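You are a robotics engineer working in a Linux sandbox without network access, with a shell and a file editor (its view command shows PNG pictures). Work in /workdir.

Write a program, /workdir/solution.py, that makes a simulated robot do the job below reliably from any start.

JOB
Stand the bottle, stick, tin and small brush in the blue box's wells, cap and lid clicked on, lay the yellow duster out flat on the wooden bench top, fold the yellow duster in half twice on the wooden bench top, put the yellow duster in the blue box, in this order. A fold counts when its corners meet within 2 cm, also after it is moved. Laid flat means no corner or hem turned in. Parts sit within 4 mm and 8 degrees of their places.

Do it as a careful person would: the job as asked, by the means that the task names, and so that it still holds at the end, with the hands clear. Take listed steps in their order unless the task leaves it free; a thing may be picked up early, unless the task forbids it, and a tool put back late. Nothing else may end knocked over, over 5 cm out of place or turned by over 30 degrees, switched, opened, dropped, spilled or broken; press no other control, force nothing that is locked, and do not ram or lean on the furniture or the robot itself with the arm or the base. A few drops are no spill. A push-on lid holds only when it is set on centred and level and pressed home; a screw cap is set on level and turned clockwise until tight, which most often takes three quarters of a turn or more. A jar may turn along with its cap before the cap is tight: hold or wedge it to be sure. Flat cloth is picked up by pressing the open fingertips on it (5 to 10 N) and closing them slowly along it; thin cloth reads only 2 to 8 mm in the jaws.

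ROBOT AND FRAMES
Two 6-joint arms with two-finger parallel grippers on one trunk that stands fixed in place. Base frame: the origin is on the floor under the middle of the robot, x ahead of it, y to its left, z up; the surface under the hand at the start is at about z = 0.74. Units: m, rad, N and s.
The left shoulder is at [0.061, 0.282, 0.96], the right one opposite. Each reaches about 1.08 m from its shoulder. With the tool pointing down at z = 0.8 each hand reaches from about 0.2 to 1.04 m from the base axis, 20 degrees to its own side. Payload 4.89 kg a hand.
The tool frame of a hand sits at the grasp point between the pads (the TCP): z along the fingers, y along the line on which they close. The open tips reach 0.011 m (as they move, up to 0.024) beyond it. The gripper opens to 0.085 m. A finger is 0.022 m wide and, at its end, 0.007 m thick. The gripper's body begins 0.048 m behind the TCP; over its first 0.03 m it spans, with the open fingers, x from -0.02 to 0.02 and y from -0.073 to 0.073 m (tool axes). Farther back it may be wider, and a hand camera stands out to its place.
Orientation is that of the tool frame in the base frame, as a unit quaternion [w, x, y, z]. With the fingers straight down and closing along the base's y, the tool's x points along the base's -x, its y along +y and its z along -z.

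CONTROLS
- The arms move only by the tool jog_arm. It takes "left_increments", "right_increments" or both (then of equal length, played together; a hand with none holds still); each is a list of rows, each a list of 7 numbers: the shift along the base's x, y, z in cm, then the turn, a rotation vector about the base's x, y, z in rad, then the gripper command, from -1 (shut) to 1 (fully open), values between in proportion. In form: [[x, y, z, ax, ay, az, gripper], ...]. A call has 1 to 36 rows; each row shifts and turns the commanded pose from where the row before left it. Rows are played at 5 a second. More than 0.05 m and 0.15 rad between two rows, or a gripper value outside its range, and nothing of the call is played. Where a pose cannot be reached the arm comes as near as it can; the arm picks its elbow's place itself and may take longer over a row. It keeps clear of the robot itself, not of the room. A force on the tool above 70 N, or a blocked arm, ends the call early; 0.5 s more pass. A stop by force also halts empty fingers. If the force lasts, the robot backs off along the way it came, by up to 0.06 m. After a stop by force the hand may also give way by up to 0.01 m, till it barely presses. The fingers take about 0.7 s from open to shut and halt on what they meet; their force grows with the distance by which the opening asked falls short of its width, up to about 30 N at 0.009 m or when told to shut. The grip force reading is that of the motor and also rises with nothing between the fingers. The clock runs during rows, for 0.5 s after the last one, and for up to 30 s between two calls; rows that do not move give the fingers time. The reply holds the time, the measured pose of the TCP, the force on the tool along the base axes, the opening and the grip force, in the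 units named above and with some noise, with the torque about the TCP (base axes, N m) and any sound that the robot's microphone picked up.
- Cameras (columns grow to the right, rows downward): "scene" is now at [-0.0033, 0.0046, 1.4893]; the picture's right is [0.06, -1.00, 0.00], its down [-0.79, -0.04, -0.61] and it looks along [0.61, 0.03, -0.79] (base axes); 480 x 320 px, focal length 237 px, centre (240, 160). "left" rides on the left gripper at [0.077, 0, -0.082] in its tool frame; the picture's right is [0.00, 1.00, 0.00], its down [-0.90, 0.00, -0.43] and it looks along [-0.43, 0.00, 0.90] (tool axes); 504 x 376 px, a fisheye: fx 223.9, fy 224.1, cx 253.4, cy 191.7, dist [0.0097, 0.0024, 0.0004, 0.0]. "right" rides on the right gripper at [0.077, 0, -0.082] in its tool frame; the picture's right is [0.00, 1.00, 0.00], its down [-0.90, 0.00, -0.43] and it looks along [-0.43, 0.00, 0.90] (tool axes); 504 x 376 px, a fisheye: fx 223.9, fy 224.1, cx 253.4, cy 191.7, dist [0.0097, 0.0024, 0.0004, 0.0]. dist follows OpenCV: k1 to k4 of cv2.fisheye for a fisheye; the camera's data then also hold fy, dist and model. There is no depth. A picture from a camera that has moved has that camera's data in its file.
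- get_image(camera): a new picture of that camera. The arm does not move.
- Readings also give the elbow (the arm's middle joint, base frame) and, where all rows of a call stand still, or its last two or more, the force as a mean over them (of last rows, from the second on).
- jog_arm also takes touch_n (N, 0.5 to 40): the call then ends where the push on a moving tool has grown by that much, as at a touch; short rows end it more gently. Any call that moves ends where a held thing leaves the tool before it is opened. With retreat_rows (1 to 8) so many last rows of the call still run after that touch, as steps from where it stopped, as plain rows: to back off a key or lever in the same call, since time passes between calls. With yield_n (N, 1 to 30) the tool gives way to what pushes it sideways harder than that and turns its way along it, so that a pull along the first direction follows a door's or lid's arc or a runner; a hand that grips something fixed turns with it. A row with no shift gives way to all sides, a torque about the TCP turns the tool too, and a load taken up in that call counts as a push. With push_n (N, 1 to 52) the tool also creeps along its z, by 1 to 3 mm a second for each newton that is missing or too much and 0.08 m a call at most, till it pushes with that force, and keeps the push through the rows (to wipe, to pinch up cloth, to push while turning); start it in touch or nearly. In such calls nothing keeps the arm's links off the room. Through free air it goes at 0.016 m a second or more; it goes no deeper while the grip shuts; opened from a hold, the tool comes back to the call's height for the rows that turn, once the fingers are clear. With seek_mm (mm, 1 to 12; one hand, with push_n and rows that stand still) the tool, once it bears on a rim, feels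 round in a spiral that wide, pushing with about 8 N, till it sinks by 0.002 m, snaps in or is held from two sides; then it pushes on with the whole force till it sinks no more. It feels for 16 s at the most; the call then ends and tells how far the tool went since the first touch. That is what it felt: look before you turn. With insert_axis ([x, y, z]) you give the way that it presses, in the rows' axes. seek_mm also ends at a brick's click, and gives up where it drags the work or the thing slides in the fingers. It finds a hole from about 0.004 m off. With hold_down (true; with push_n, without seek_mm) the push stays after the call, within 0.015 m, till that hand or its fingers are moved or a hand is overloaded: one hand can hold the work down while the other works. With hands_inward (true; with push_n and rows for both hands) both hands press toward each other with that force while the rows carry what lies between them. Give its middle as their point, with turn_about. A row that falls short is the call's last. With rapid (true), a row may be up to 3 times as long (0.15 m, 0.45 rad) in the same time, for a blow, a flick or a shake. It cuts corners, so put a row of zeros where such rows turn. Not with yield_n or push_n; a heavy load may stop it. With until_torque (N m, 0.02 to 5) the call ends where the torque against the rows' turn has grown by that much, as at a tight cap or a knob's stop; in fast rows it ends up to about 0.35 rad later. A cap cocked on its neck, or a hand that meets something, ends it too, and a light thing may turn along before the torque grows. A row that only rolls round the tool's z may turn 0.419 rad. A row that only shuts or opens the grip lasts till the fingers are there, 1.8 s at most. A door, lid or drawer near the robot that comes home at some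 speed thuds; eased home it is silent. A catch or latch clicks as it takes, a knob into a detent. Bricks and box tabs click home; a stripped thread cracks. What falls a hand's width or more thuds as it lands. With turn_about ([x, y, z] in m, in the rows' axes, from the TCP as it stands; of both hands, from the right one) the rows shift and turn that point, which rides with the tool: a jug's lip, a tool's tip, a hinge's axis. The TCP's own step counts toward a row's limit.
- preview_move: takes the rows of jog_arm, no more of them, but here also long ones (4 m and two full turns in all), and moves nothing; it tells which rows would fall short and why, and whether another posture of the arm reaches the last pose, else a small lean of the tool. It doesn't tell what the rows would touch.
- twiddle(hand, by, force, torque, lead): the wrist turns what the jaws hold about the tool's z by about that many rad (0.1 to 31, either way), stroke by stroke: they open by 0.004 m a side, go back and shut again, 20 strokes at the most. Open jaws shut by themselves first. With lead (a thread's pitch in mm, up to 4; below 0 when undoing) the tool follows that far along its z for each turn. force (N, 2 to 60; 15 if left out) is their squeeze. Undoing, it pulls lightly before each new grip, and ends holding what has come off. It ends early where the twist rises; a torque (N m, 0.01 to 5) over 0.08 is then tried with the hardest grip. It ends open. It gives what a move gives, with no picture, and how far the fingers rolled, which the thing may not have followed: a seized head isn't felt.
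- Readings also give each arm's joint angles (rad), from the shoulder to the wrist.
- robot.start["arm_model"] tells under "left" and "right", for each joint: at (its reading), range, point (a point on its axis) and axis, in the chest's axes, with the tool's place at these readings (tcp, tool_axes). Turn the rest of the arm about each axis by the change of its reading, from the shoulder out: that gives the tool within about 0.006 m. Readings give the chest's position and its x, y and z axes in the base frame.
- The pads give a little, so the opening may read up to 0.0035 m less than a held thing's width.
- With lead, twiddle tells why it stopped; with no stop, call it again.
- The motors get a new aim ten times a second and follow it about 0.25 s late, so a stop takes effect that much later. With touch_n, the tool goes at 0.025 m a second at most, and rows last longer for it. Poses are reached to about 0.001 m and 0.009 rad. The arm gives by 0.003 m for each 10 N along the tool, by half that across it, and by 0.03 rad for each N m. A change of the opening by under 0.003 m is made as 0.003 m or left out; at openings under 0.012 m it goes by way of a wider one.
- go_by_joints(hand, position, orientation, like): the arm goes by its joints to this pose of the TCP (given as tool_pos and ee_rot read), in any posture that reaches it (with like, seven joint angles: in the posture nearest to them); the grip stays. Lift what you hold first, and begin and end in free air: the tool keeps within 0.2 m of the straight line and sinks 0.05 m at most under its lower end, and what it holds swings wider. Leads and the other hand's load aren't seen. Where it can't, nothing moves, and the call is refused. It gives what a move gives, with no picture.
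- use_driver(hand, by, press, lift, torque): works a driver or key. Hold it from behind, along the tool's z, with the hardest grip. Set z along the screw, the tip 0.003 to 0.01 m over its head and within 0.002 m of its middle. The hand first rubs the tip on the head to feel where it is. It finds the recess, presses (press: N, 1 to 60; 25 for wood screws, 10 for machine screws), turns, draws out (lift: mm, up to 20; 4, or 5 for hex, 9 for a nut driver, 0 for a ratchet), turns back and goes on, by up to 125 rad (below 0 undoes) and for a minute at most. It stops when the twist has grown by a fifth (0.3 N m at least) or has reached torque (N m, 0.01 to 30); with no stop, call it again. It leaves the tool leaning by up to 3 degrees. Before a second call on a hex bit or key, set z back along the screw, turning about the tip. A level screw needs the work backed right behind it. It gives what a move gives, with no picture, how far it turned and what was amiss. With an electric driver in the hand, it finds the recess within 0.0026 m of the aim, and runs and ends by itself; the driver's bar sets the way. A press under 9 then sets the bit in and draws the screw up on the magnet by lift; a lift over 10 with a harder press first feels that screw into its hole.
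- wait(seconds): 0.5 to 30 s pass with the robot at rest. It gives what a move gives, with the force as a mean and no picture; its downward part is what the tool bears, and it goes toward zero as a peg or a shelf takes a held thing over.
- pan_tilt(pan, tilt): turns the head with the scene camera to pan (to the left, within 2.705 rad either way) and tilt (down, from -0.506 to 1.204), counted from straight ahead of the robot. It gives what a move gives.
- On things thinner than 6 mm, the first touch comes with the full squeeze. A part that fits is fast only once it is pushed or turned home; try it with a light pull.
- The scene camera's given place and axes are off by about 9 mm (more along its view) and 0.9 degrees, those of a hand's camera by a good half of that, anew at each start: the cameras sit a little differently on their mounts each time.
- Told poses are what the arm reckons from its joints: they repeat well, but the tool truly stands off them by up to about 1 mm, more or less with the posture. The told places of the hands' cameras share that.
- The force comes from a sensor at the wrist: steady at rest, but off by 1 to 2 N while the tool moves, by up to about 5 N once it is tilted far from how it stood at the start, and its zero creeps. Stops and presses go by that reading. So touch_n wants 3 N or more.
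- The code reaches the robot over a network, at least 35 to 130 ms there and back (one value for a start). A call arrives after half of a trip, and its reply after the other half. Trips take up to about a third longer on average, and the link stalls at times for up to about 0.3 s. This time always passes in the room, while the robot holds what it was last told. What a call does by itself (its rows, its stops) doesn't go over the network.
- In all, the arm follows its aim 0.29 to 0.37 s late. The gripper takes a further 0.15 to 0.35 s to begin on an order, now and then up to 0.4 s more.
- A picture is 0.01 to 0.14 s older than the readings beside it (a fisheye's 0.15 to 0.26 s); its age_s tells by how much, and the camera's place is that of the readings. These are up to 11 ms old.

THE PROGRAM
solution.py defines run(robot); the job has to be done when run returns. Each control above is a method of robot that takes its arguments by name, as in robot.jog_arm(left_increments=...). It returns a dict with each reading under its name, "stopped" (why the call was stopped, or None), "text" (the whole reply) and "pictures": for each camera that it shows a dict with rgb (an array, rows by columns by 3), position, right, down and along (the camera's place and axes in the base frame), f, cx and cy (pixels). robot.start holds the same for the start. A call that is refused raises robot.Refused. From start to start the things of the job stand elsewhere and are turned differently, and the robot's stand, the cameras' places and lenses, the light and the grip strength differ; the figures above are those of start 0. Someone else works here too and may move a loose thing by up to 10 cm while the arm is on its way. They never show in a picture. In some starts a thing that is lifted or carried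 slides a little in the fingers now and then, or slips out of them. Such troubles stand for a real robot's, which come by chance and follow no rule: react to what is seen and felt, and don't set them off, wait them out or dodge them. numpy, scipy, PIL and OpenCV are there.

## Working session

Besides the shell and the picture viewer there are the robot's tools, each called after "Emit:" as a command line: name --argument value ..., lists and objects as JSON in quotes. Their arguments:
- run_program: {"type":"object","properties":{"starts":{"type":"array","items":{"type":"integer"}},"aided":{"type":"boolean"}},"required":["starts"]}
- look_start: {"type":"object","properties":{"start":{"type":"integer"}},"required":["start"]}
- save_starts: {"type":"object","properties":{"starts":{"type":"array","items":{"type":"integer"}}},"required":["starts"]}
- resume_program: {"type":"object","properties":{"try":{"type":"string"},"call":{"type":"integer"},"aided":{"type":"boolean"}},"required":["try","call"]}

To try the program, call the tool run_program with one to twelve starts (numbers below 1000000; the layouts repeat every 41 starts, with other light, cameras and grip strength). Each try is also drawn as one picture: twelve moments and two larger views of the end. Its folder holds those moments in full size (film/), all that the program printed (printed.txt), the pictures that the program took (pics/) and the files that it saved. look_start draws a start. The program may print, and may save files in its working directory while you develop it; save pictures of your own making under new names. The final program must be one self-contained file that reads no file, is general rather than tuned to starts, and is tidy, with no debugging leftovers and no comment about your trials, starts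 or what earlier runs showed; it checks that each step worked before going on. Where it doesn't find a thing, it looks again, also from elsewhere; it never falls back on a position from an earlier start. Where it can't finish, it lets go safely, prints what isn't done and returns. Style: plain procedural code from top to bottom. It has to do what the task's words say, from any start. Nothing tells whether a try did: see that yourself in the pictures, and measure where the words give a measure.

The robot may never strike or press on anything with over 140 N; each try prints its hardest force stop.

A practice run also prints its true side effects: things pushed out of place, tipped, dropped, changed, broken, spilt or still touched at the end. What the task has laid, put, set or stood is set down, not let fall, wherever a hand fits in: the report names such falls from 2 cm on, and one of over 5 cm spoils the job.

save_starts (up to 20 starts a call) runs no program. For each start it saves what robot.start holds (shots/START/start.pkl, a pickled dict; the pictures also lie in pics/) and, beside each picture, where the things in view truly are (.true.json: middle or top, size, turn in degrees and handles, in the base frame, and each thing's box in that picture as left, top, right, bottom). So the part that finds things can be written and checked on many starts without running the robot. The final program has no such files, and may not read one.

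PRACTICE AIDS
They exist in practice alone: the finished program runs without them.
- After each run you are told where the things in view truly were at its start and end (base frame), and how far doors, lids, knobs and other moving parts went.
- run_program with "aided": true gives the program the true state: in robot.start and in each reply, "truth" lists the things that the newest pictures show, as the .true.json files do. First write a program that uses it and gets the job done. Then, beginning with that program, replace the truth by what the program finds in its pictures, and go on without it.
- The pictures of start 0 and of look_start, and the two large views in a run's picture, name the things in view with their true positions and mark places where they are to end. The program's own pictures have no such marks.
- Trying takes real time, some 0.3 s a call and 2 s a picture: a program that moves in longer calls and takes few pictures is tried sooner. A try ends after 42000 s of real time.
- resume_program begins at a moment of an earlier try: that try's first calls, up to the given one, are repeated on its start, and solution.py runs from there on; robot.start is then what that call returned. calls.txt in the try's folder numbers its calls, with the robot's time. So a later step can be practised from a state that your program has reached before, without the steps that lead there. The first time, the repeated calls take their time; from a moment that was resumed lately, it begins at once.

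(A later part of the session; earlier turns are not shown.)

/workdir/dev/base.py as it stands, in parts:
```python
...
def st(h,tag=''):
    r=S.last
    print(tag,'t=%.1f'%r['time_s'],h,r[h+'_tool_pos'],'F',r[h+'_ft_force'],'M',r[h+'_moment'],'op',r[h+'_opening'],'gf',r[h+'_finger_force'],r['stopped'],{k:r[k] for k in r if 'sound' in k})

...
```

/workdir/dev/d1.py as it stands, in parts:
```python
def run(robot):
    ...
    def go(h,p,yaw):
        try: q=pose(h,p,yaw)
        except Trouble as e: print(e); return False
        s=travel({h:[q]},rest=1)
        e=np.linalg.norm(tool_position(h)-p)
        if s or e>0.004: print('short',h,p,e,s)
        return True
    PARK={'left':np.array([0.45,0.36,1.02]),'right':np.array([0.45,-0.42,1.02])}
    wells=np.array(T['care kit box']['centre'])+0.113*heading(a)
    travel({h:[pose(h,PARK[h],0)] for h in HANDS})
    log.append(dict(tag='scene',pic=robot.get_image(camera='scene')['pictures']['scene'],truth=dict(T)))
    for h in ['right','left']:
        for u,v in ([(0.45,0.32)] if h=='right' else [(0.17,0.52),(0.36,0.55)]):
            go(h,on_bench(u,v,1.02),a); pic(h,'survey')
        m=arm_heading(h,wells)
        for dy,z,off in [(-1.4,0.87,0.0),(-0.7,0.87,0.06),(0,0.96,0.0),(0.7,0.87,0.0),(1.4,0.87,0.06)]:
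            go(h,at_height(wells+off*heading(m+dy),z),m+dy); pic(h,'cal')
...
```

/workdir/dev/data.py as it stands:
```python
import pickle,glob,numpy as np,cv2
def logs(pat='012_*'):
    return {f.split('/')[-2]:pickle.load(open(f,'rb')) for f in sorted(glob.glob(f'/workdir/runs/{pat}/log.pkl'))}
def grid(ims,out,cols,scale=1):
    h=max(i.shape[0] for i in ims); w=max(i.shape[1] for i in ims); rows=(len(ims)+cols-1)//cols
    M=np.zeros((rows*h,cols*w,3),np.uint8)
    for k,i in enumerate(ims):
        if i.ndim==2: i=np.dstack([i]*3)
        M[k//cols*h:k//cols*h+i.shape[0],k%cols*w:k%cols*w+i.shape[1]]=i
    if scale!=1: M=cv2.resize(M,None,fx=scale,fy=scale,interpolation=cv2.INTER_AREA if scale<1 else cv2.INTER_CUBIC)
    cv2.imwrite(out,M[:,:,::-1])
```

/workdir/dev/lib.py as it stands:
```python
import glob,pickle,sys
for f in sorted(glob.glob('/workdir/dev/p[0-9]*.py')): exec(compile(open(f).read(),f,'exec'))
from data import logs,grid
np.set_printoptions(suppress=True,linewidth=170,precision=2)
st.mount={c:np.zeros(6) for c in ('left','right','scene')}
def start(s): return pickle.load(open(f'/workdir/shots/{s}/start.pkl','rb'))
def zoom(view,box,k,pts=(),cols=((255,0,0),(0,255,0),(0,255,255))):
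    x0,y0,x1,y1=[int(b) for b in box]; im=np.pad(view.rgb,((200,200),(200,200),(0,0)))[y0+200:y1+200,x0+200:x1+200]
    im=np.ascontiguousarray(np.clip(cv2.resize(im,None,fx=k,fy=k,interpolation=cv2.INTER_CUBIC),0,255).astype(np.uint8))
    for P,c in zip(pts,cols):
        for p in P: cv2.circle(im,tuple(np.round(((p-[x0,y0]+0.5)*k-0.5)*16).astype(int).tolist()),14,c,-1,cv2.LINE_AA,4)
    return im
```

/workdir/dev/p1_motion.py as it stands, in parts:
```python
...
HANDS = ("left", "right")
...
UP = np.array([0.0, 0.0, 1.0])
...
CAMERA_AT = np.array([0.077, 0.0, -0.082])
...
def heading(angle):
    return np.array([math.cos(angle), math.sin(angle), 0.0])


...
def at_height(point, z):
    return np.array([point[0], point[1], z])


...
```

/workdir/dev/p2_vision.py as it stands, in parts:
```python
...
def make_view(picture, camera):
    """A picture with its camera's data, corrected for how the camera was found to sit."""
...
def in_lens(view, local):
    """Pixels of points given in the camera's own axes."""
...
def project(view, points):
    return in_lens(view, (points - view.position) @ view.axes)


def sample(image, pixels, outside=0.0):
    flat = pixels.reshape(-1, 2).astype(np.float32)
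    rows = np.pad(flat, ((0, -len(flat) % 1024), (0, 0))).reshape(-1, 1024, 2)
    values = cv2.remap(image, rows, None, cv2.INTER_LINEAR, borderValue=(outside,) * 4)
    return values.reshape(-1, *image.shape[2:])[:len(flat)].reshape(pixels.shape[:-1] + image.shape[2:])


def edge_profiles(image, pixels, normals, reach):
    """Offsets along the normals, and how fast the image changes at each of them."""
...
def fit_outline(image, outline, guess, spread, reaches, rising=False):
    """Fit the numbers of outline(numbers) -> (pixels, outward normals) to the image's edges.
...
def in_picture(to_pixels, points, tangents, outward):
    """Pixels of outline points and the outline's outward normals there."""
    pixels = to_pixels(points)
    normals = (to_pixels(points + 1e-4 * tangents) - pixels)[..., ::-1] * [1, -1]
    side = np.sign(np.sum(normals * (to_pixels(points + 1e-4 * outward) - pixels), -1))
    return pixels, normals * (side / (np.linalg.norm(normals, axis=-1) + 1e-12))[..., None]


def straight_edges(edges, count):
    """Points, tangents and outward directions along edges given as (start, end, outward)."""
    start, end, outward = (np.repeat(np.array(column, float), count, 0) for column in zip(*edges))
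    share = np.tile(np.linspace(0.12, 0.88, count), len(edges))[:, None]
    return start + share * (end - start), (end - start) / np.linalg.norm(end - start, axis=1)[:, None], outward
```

```bash
cd /workdir && cat > /tmp/t2.py <<'E'
import sys; sys.path.insert(0,'/workdir/dev')
from lib import *
L=logs(); C=[]
for k in L:
    for e in L[k]:
        if 'hand' in e:
            v=make_view(e['pic'],e['hand']); C.append(np.r_[1000*(v.position-e['pos'])@e['rot'],1000*(e['rot'].T@v.axes)[:,2],1000*e['opening']])
C=np.array(C); print(C.mean(0),C.std(0)); print(C[:8])
C=[]
for s in range(44):
    d=start(s)
    for h in HANDS:
        v=make_view(d['pictures'][h],h); w,x,y,z=d[h+'_ee_rot']; M=Rotation.from_quat([x,y,z,w]).as_matrix()
        C.append(np.r_[1000*(v.position-d[h+'_tool_pos'])@M,1000*(M.T@v.axes)[:,2],1000*d[h+'_opening'],v.focal,v.centre])
C=np.array(C); print(C.mean(0),C.std(0))
E
python3 /tmp/t2.py
```

```text
[  76.97    0.    -80.91 -430.34    0.35  902.67   85.2 ] [0.48 0.41 0.29 1.35 1.27 0.65 0.07]
[[  76.95    0.57  -80.82 -429.39    0.78  903.06   85.3 ]
 [  77.36    0.13  -81.17 -428.84    1.14  903.38   85.3 ]
 [  77.43    0.25  -80.92 -430.21    2.    902.75   85.3 ]
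 [  76.72    0.12  -80.77 -431.12    2.47  902.34   85.3 ]
 [  76.55    0.45  -81.01 -431.86   -0.16  901.97   85.3 ]
 [  76.47    0.2   -81.2  -432.43   -0.16  901.6    85.3 ]
 [  76.9     0.46  -81.16 -430.89    2.46  902.48   85.3 ]
 [  77.15   -0.47  -81.16 -429.73    2.15  903.03   85.3 ]]
[  76.87    0.    -80.91 -430.34    0.25  902.68   85.19  223.9   224.1   253.4   191.7 ] [0.44 0.41 0.2  0.9  0.96 0.43 0.09 0.   0.   0.   0.  ]
```

```bash
cd /workdir && rm -f /tmp/m.png; cat >> dev/p2_vision.py <<'E'


def circle(centre, radius, count=32):
    """Points, tangents and outward directions round a level circle."""
    angles = np.arange(count) * 2 * math.pi / count
    outward = np.stack([np.cos(angles), np.sin(angles), 0 * angles], -1)
    return centre + radius * outward, np.cross(UP, outward), outward


def joined(*outlines):
    return tuple(np.concatenate(column) for column in zip(*outlines))


def gripper_outline():
    """The edges of the open pads and of the palm that a hand's camera sees, in that camera's axes."""
    half, tip, middle, back = 0.00944, 0.0081, -0.01, -0.0281
    edges = []
    for side in (-1, 1):
        inner, outer, palm = side * 0.04156, side * 0.0496, side * 0.01495
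        edges += [((half, inner, tip), (half, outer, tip), (1, 0, 1)),
                  ((half, inner, tip), (-half, inner, tip), (0, -side, 1)),
                  ((-half, inner, tip), (-half, inner, middle), (0, -side, 0)),
                  ((-half, inner, middle), (-half, inner, back), (0, -side, 0)),
                  ((-half, inner, back), (-half, (inner + outer) / 2, back), (-1, 0, -1)),
                  ((half, outer, tip), (half, outer, 0.0), (0, side, 0)),
                  ((0.011, palm, -0.0497), (0.011, palm / 2, -0.0497), (0, 0, 1)),
                  ((0.011, palm, -0.0497), (0.011, palm, -0.0517), (0, side, 0))]
    points, tangents, outward = straight_edges(edges, 6)
    return (points - CAMERA_AT) @ CAMERA_AXES, tangents @ CAMERA_AXES, outward @ CAMERA_AXES


def find_mount(view):
    """How a hand's camera sits on its mount, from where it shows the open gripper; and how well that fits."""
    edges = gripper_outline()

    def outline(mount):
        turn = Rotation.from_rotvec(mount[3:]).as_matrix()
        return in_picture(lambda points: in_lens(view, (points - mount[:3]) @ turn), *edges)

    steps = np.arange(-0.014, 0.0141, 0.001)
    shifts = np.stack(np.meshgrid(steps, steps, steps[::2]), -1).reshape(-1, 3)
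    light = cv2.GaussianBlur(np.log(view.rgb.mean(2) + 8), (0, 0), 1.5)
    pixels, normals = in_lens(view, edges[0] - shifts[:, None]), outline(np.zeros(6))[1]
    contrast = np.tanh(2 * (sample(light, pixels + 2 * normals) - sample(light, pixels - 2 * normals))).mean(1)
    guess = np.r_[shifts[np.argmax(contrast)], 0.0, 0.0, 0.0]
    return fit_outline(view.rgb, outline, guess, [0.005] * 3 + [0.007] * 3, (5, 3, 2, 1.5), rising=True)
E
sed -i 's/^CAMERA_AT = .*/CAMERA_AT = np.array([0.0769, 0.0, -0.0809])\nCAMERA_AXES = np.array([[0.0, -0.9027, -0.4303], [1.0, 0.0, 0.0], [0.0, -0.4303, 0.9027]])/' dev/p1_motion.py
cat > /tmp/t2.py <<'E'
import sys; sys.path.insert(0,'/workdir/dev')
from lib import *
L=logs(); ims=[]
for k in L:
    for h in HANDS:
        R=[find_mount(make_view(e['pic'],h)) for e in L[k] if e.get('hand')==h]
        M=np.array([r[0] for r in R]); print(k,h,np.median(M,0)*1000,M.std(0)*1000,np.round([r[1] for r in R],1))
for k in ('012_start0','012_start9'):
    c=[e for e in L[k] if e['tag']=='cal']
    ims+=[c[i]['pic']['rgb'] for i in (0,3,5)]
grid(ims,'/tmp/m.png',3)
E
python3 /tmp/t2.py
```

```text
012_start0 left [-1.64 -0.42  2.14 -2.55  2.76 -4.38] [0.05 0.05 0.01 0.55 0.34 0.61] [0.9 0.8 0.6 0.9 0.8 0.9 0.7 0.8 0.9 0.9 0.8 0.8]
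012_start0 right [  5.3    5.07 -10.03  -1.08   6.79  -1.74] [0.09 0.11 0.06 1.09 0.9  0.52] [0.6 0.5 0.7 0.8 0.6 0.6 0.7]
012_start20 left [-1.73  5.    9.28  2.74  5.3  -5.69] [0.03 0.06 0.05 0.98 0.39 0.49] [0.8 0.8 0.6 0.9 0.7 0.8 0.7 0.7 0.9 0.8 0.8]
012_start20 right [ 2.73  1.21 -0.74 -0.38  4.67  4.39] [0.05 0.09 0.05 1.11 0.4  0.54] [0.8 0.8 0.7 0.8 0.7 0.6 0.8 0.8]
012_start25 left [-0.89 -1.06  6.4  -4.24 -5.07  1.74] [0.04 0.08 0.02 0.94 0.28 0.36] [0.9 0.8 0.6 0.8 0.8 0.9 0.8 0.8 0.9 0.7 0.9 0.9 0.7]
012_start25 right [  3.65   2.83   6.03 -10.2   14.51  -1.4 ] [0.04 0.08 0.05 1.32 0.33 0.57] [0.9 0.7 0.8 0.8 0.7 0.7]
012_start26 left [-1.31 -3.12  1.81 -2.05 12.39 -1.45] [0.03 0.04 0.03 0.51 0.18 0.29] [0.9 0.8 0.7 0.8 0.8 0.8 0.8 0.8 0.9 0.9 0.8]
012_start26 right [-4.71  1.15 -0.36  0.46 -1.48 -0.56] [0.06 0.11 0.02 1.18 0.25 0.42] [0.7 0.7 0.8 0.8 0.7 0.6 0.8 0.9]
012_start3 left [ 0.26  4.77 -1.56 -1.25  3.95  7.42] [0.02 0.08 0.05 1.28 0.38 0.44] [0.8 0.8 0.6 0.8 0.7 0.8 0.7 0.8 0.9 0.9 0.9]
012_start3 right [-0.35  1.2  -0.47 -1.25  4.86  4.09] [0.03 0.03 0.02 0.4  0.37 0.39] [0.8 0.8 0.8 0.8 0.7 0.6 0.8 0.9]
012_start32 left [-0.99  1.87 -2.75  4.2  -3.5  -3.2 ] [0.09 0.12 0.12 1.82 0.74 0.99] [0.6 0.6 0.6 0.7 0.6 0.6 0.7 0.7 0.6 0.7 0.7 0.6]
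012_start32 right [  1.38   7.05   0.35 -10.38   9.35   3.72] [0.06 0.13 0.03 1.43 0.44 0.6 ] [0.8 0.7 0.7 0.8 0.7 0.6 0.8]
012_start39 left [ 1.18  0.9  -0.84  2.33 -0.36  8.14] [0.03 0.07 0.04 0.84 0.31 0.2 ] [0.9 0.8 0.7 0.9 0.8 0.8 0.8 0.9]
012_start39 right [-5.03  1.53  3.41  2.36 -4.39  1.03] [0.04 0.08 0.04 1.07 0.29 0.67] [0.8 0.8 0.8 0.8 0.7 0.7 0.8 0.8 0.7 0.9 0.8]
012_start9 left [-1.94  3.41 -7.09 -3.55  9.46  3.25] [0.14 0.17 0.06 1.76 1.08 1.18] [0.7 0.7 0.5 0.7 0.7 0.6 0.6 0.7 0.6 0.7 0.7]
012_start9 right [ -6.7    0.85 -11.23   6.94  -2.75   1.9 ] [0.04 0.15 0.04 1.62 0.37 0.47] [0.8 0.7 0.9 0.7 0.7 0.6 0.7 0.8]
```

View /tmp/m.png

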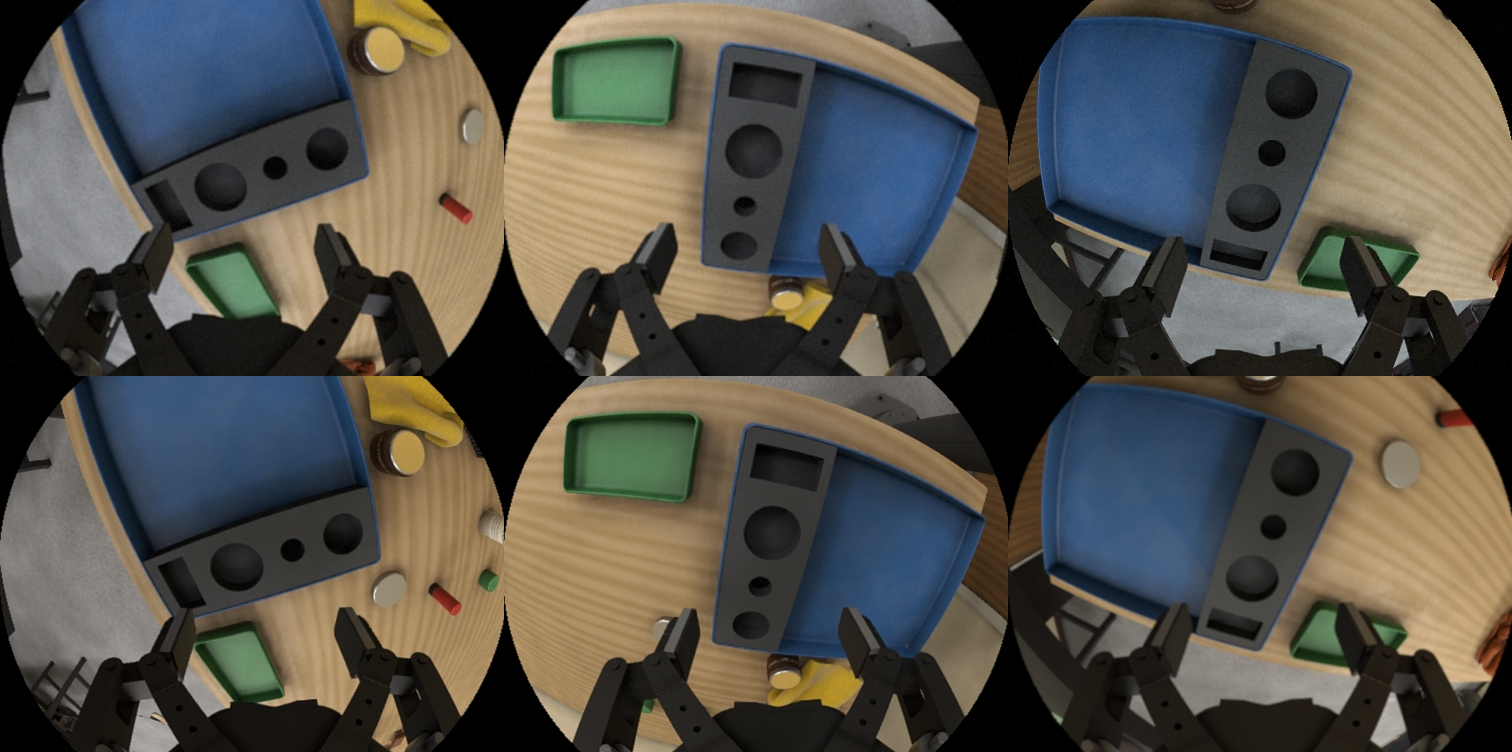

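```bash
cd /workdir
cat > /tmp/t3.py <<'E'
import sys; sys.path.insert(0,'/workdir/dev')
from lib import *
from scipy.optimize import least_squares
L=logs()
def wells(b,m):
    z,vb,vs,vt,vr,rb,rs,rt,hl,hw,us,ut,ur=m
    c=np.array([b[0],b[1],z]); U,V=heading(b[2]),heading(b[2]+math.pi/2)
    k=c+vr*V+ur*U
    E=[(k+s*hl*U-hw*V,k+s*hl*U+hw*V,s*U) for s in (-1,1)]+[(k+s*hw*V-hl*U,k+s*hw*V+hl*U,s*V) for s in (-1,1)]
    return joined(circle(c+vb*V,rb),circle(c+vs*V+us*U,rs,20),circle(c+vt*V+ut*U,rt),straight_edges(E,8))
m=np.array([0.771,0.0805,0.0297,-0.0253,-0.0863,0.02,0.01125,0.0253,0.029,0.015,0,0,0])
obs=[]
for k in L:
    for h in HANDS:
        st.mount[h]=np.zeros(6)
        st.mount[h]=np.median([find_mount(make_view(e['pic'],h))[0] for e in L[k] if e.get('hand')==h][:3],0)
        for e in L[k]:
            if e['tag']=='cal' and e['hand']==h:
                v=make_view(e['pic'],h); T=e['truth']['care kit box']; a=math.radians(T['yaw']); c=np.array(T['centre'])+0.113*heading(a)
                ol=lambda b:in_picture(lambda P:project(v,P),*wells(b,m))
                b,q=fit_outline(v.rgb,ol,[c[0],c[1],a],[.005,.005,.03],(5,3,2),True)
                p,n=ol(b); off,sl=edge_profiles(v.rgb,p,n,2.5); s_=sl.mean(2); w_=np.maximum(s_-0.5*s_.max(1,keepdims=True),0)+1e-9; t=(w_*off).sum(1)/w_.sum(1)
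                p2=dict(e['pic']); A=e['rot']@CAMERA_AXES; p2.update(position=e['pos']+e['rot']@CAMERA_AT,right=A[:,0],down=A[:,1],along=A[:,2])
                obs.append(dict(k=k,h=h,v=v,v2=make_view(p2,h),f=p+n*t[:,None],n=n,w=np.clip(s_.max(1)/np.median(s_.max(1)),0,1),b=b,q=q,c=np.r_[c[:2],a],rot=e['rot']))
pickle.dump(obs,open('/tmp/obs.pkl','wb'))
print('q',np.percentile([o['q'] for o in obs],[0,10,50]))
keys=sorted({(o['k'],o['h']) for o in obs})
for var in ('v','v2'):
    def adj(v,d): return SimpleNamespace(**{**v.__dict__,'position':v.position+v.axes@d[:3],'axes':v.axes@Rotation.from_rotvec(d[3:]).as_matrix()})
    def res(o,b,m_,d): return o['w']*np.sum((project(adj(o[var],d),wells(b,m_)[0])-o['f'])*o['n'],1)
    def R(x):
        m_,d,Bs=x[:13],x[13:19],x[19:].reshape(-1,3)
        return np.concatenate([res(o,Bs[keys.index((o['k'],o['h']))],m_,d) for o in obs]+[[(m_[1]-0.0805)*1e4]])
    x0=np.r_[m,np.zeros(6),np.concatenate([[o['b'] for o in obs if (o['k'],o['h'])==kk][0] for kk in keys])]
    r=least_squares(R,x0,loss='soft_l1',f_scale=0.4,x_scale=0.001,max_nfev=12); x=r.x
    print(var,'mad',np.median(np.abs(r.fun)),'m',x[:13]*1000,'d',x[13:19]*1000)
    E=[]
    for o in obs:
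        B0=x[19:].reshape(-1,3)[keys.index((o['k'],o['h']))]
        b=least_squares(lambda b:res(o,b,x[:13],x[13:19]),B0,loss='soft_l1',f_scale=0.4).x; E.append(np.r_[b-B0,b-o['c']]*1000)
    E=np.array(E); print(' within sd',E[:,:3].std(0),'vs truth mean',E[:,3:].mean(0),'sd',E[:,3:].std(0))
    print((x[19:].reshape(-1,3)[0::2]-x[19:].reshape(-1,3)[1::2]).T*1000)
E
time python3 /tmp/t3.py
```

```text
q [0.58 0.67 0.77]
v mad 0.1875282246948233 m [766.29  80.5   29.43 -25.62 -85.56  20.31  11.27  25.29  28.88  14.95   0.07   0.04   0.07] d [ 0.15 -2.97  3.7  -1.23 -0.24  0.97]
 within sd [0.29 0.34 0.97] vs truth mean [-0.01 -0.2  -0.29] sd [0.67 0.87 1.91]
[[-0.74  0.96  0.1  -1.11  1.28  0.26  0.28  0.05]
 [-1.04  0.14  0.49  0.72  0.52  0.39  0.09 -0.04]
 [-0.69 -2.34  0.74  2.83  1.58 -1.    0.17 -1.98]]
v2 mad 0.19622502448871323 m [768.86  80.5   29.42 -25.63 -85.56  20.31  11.26  25.28  28.86  14.93   0.06   0.     0.02] d [-0.2  -1.87  1.38 -0.93  1.44  2.01]
 within sd [0.29 0.31 1.08] vs truth mean [-0.09 -0.24 -0.27] sd [0.46 0.55 1.62]
[[-0.49 -0.12 -0.57 -0.38  0.39 -0.02  0.08  0.58]
 [-0.24 -0.36  0.21  0.77  0.07  0.09 -0.57 -0.49]
 [ 0.33 -1.84  1.75  2.44  1.99  1.39  0.32 -2.53]]
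real	0m48.314s
user	0m49.035s
sys	0m3.803s
```

```bash
cd /workdir && rm -f /tmp/m.png; cat > /tmp/t4.py <<'E'
import sys; sys.path.insert(0,'/workdir/dev')
from lib import *
L=logs()
def view2(e):
    p2=dict(e['pic']); A=e['rot']@CAMERA_AXES; p2.update(position=e['pos']+e['rot']@CAMERA_AT,right=A[:,0],down=A[:,1],along=A[:,2]); return make_view(p2,e['hand'])
# unwrap: for every part, average a side profile (image along the near generator) and the radial top profile
out={}
for k in L:
    for h in HANDS:
        st.mount[h]=np.zeros(6)
        st.mount[h]=np.median([find_mount(make_view(e['pic'],h))[0] for e in L[k] if e.get('hand')==h][:3],0)+np.r_[0,-1.0,-0.45,-0.9,1.4,2]/1000
        for e in L[k]:
            if e.get('hand')==h and e['tag'] in e['truth']:
                v=view2(e); T=e['truth'][e['tag']]; c=np.array(T['centre']); 
                if k in('012_start3','012_start20','012_start26','012_start39'): out.setdefault(e['tag'],[]).append((v,T))
ims=[]
for n,prof in (('cleaner bottle',[(19,0),(19,70),(14,88),(6.5,100)]),('wax tin',[(24,0),(24,28),(23,38)]),('seam brush',0)):
    print(out[n][0][1])
    for v,T in out[n][:4]:
        c=at_height(T['centre'],0.74); p=project(v,c+[0,0,T['size'][2]/2+0.01])
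        if prof: P=np.concatenate([circle(c+[0,0,z/1000],r/1000)[0] for r,z in prof])
        else:
            a=math.radians(T['yaw']); U,V=heading(a),heading(a+1.571)
            P=np.array([c+[0,0,z]+s*0.0275*U+t*0.0135*V for z in (0.034,0.014) for s in np.linspace(-1,1,9) for t in np.linspace(-1,1,5) if abs(s)==1 or abs(t)==1])
        ims.append(zoom(v,(p[0]-48,p[1]-48+0*(n=='cleaner bottle'),p[0]+48,p[1]+48),4,[project(v,P)]))
grid(ims,'/tmp/m.png',4)
E
python3 /tmp/t4.py
```

```text
{'name': 'cleaner bottle', 'centre': [0.653, 0.211, 0.79], 'size': [0.038, 0.038, 0.1], 'yaw': 153.0, 'tilt': 0, 'foot_top_z': [0.74, 0.84]}
{'name': 'wax tin', 'centre': [0.666, -0.007, 0.759], 'size': [0.048, 0.048, 0.038], 'yaw': -60.0, 'tilt': 0, 'foot_top_z': [0.74, 0.778]}
{'name': 'seam brush', 'centre': [0.961, -0.141, 0.757], 'size': [0.055, 0.027, 0.034], 'yaw': -65.0, 'tilt': 0, 'foot_top_z': [0.74, 0.774]}
```

View /tmp/m.png

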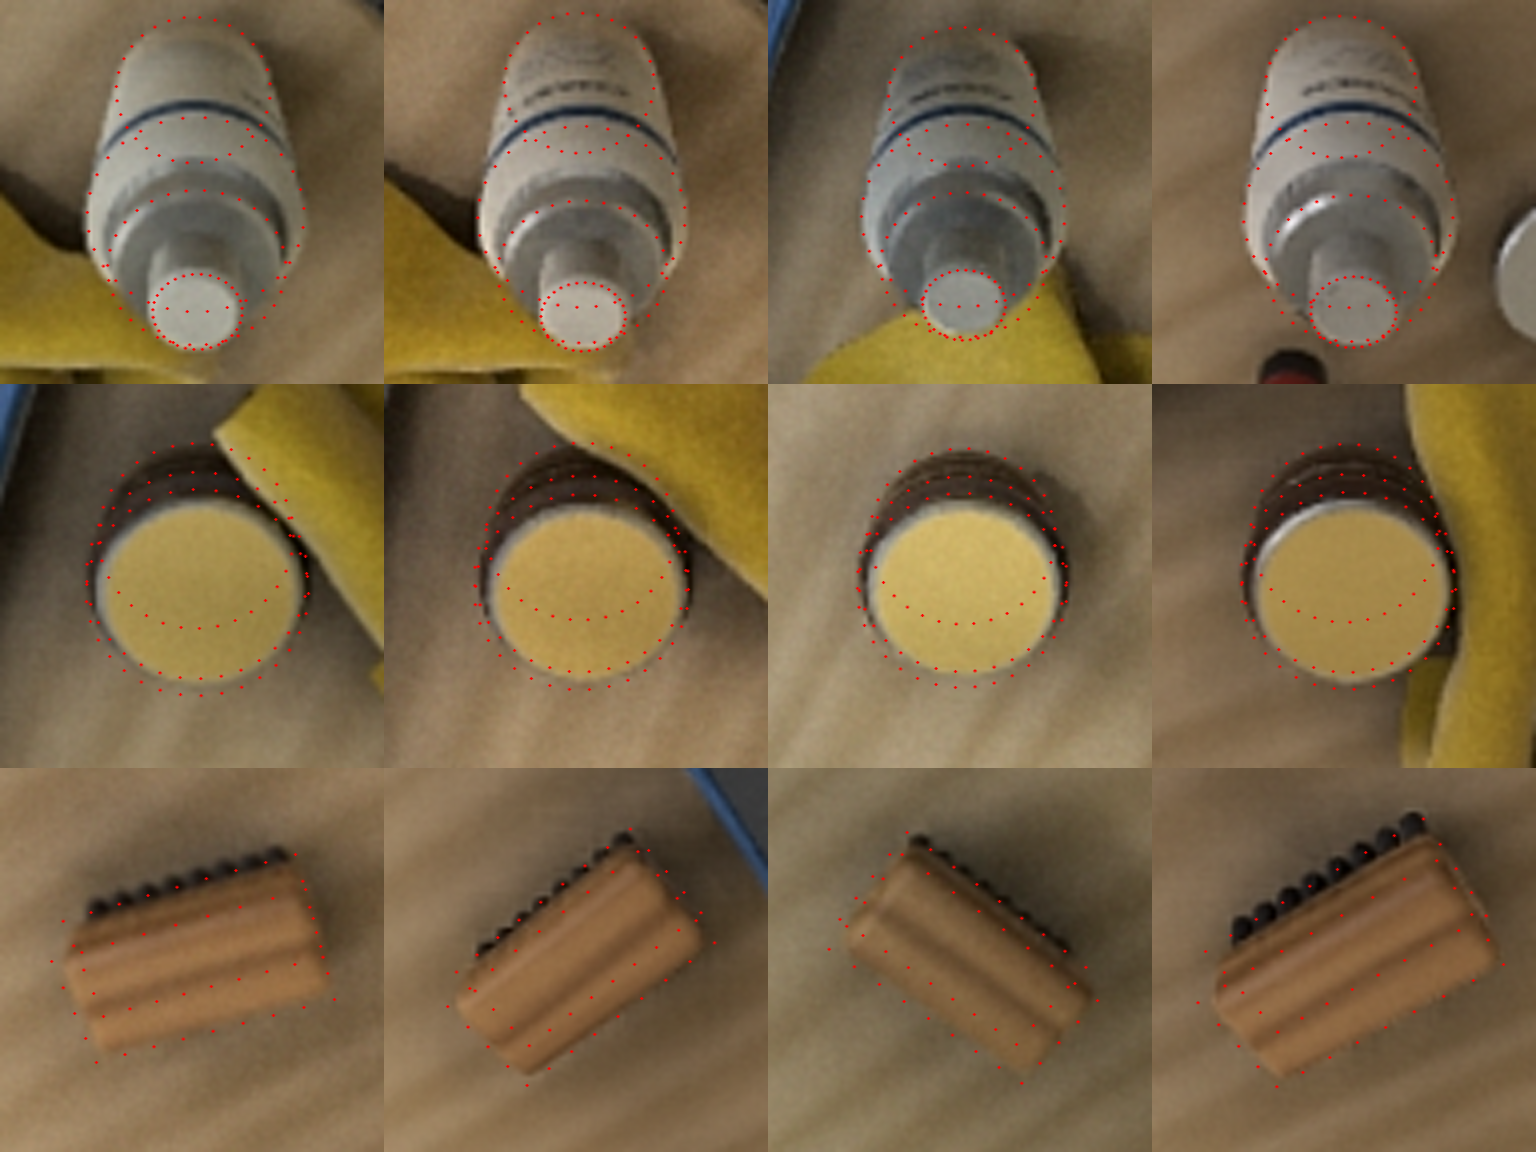

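```bash
cd /workdir; ls; ls dev
```

```text
dev
pics
runs
shots
solution.py
start0
tools_sum.py
base.py
c1.py
c10.py
c11.py
c12.py
c13.py
c14.py
c15.py
c16.py
c17.py
c18.py
c19.py
c2.py
c20.py
c21.py
c22.py
c23.py
c24.py
c25.py
c26.py
c3.py
c4.py
c5.py
c6.py
c7.py
c8.py
c9.py
d1.py
data.py
e1.py
e2.py
lib.py
mont.py
p1_motion.py
p2_vision.py
top.py
vis.py
```

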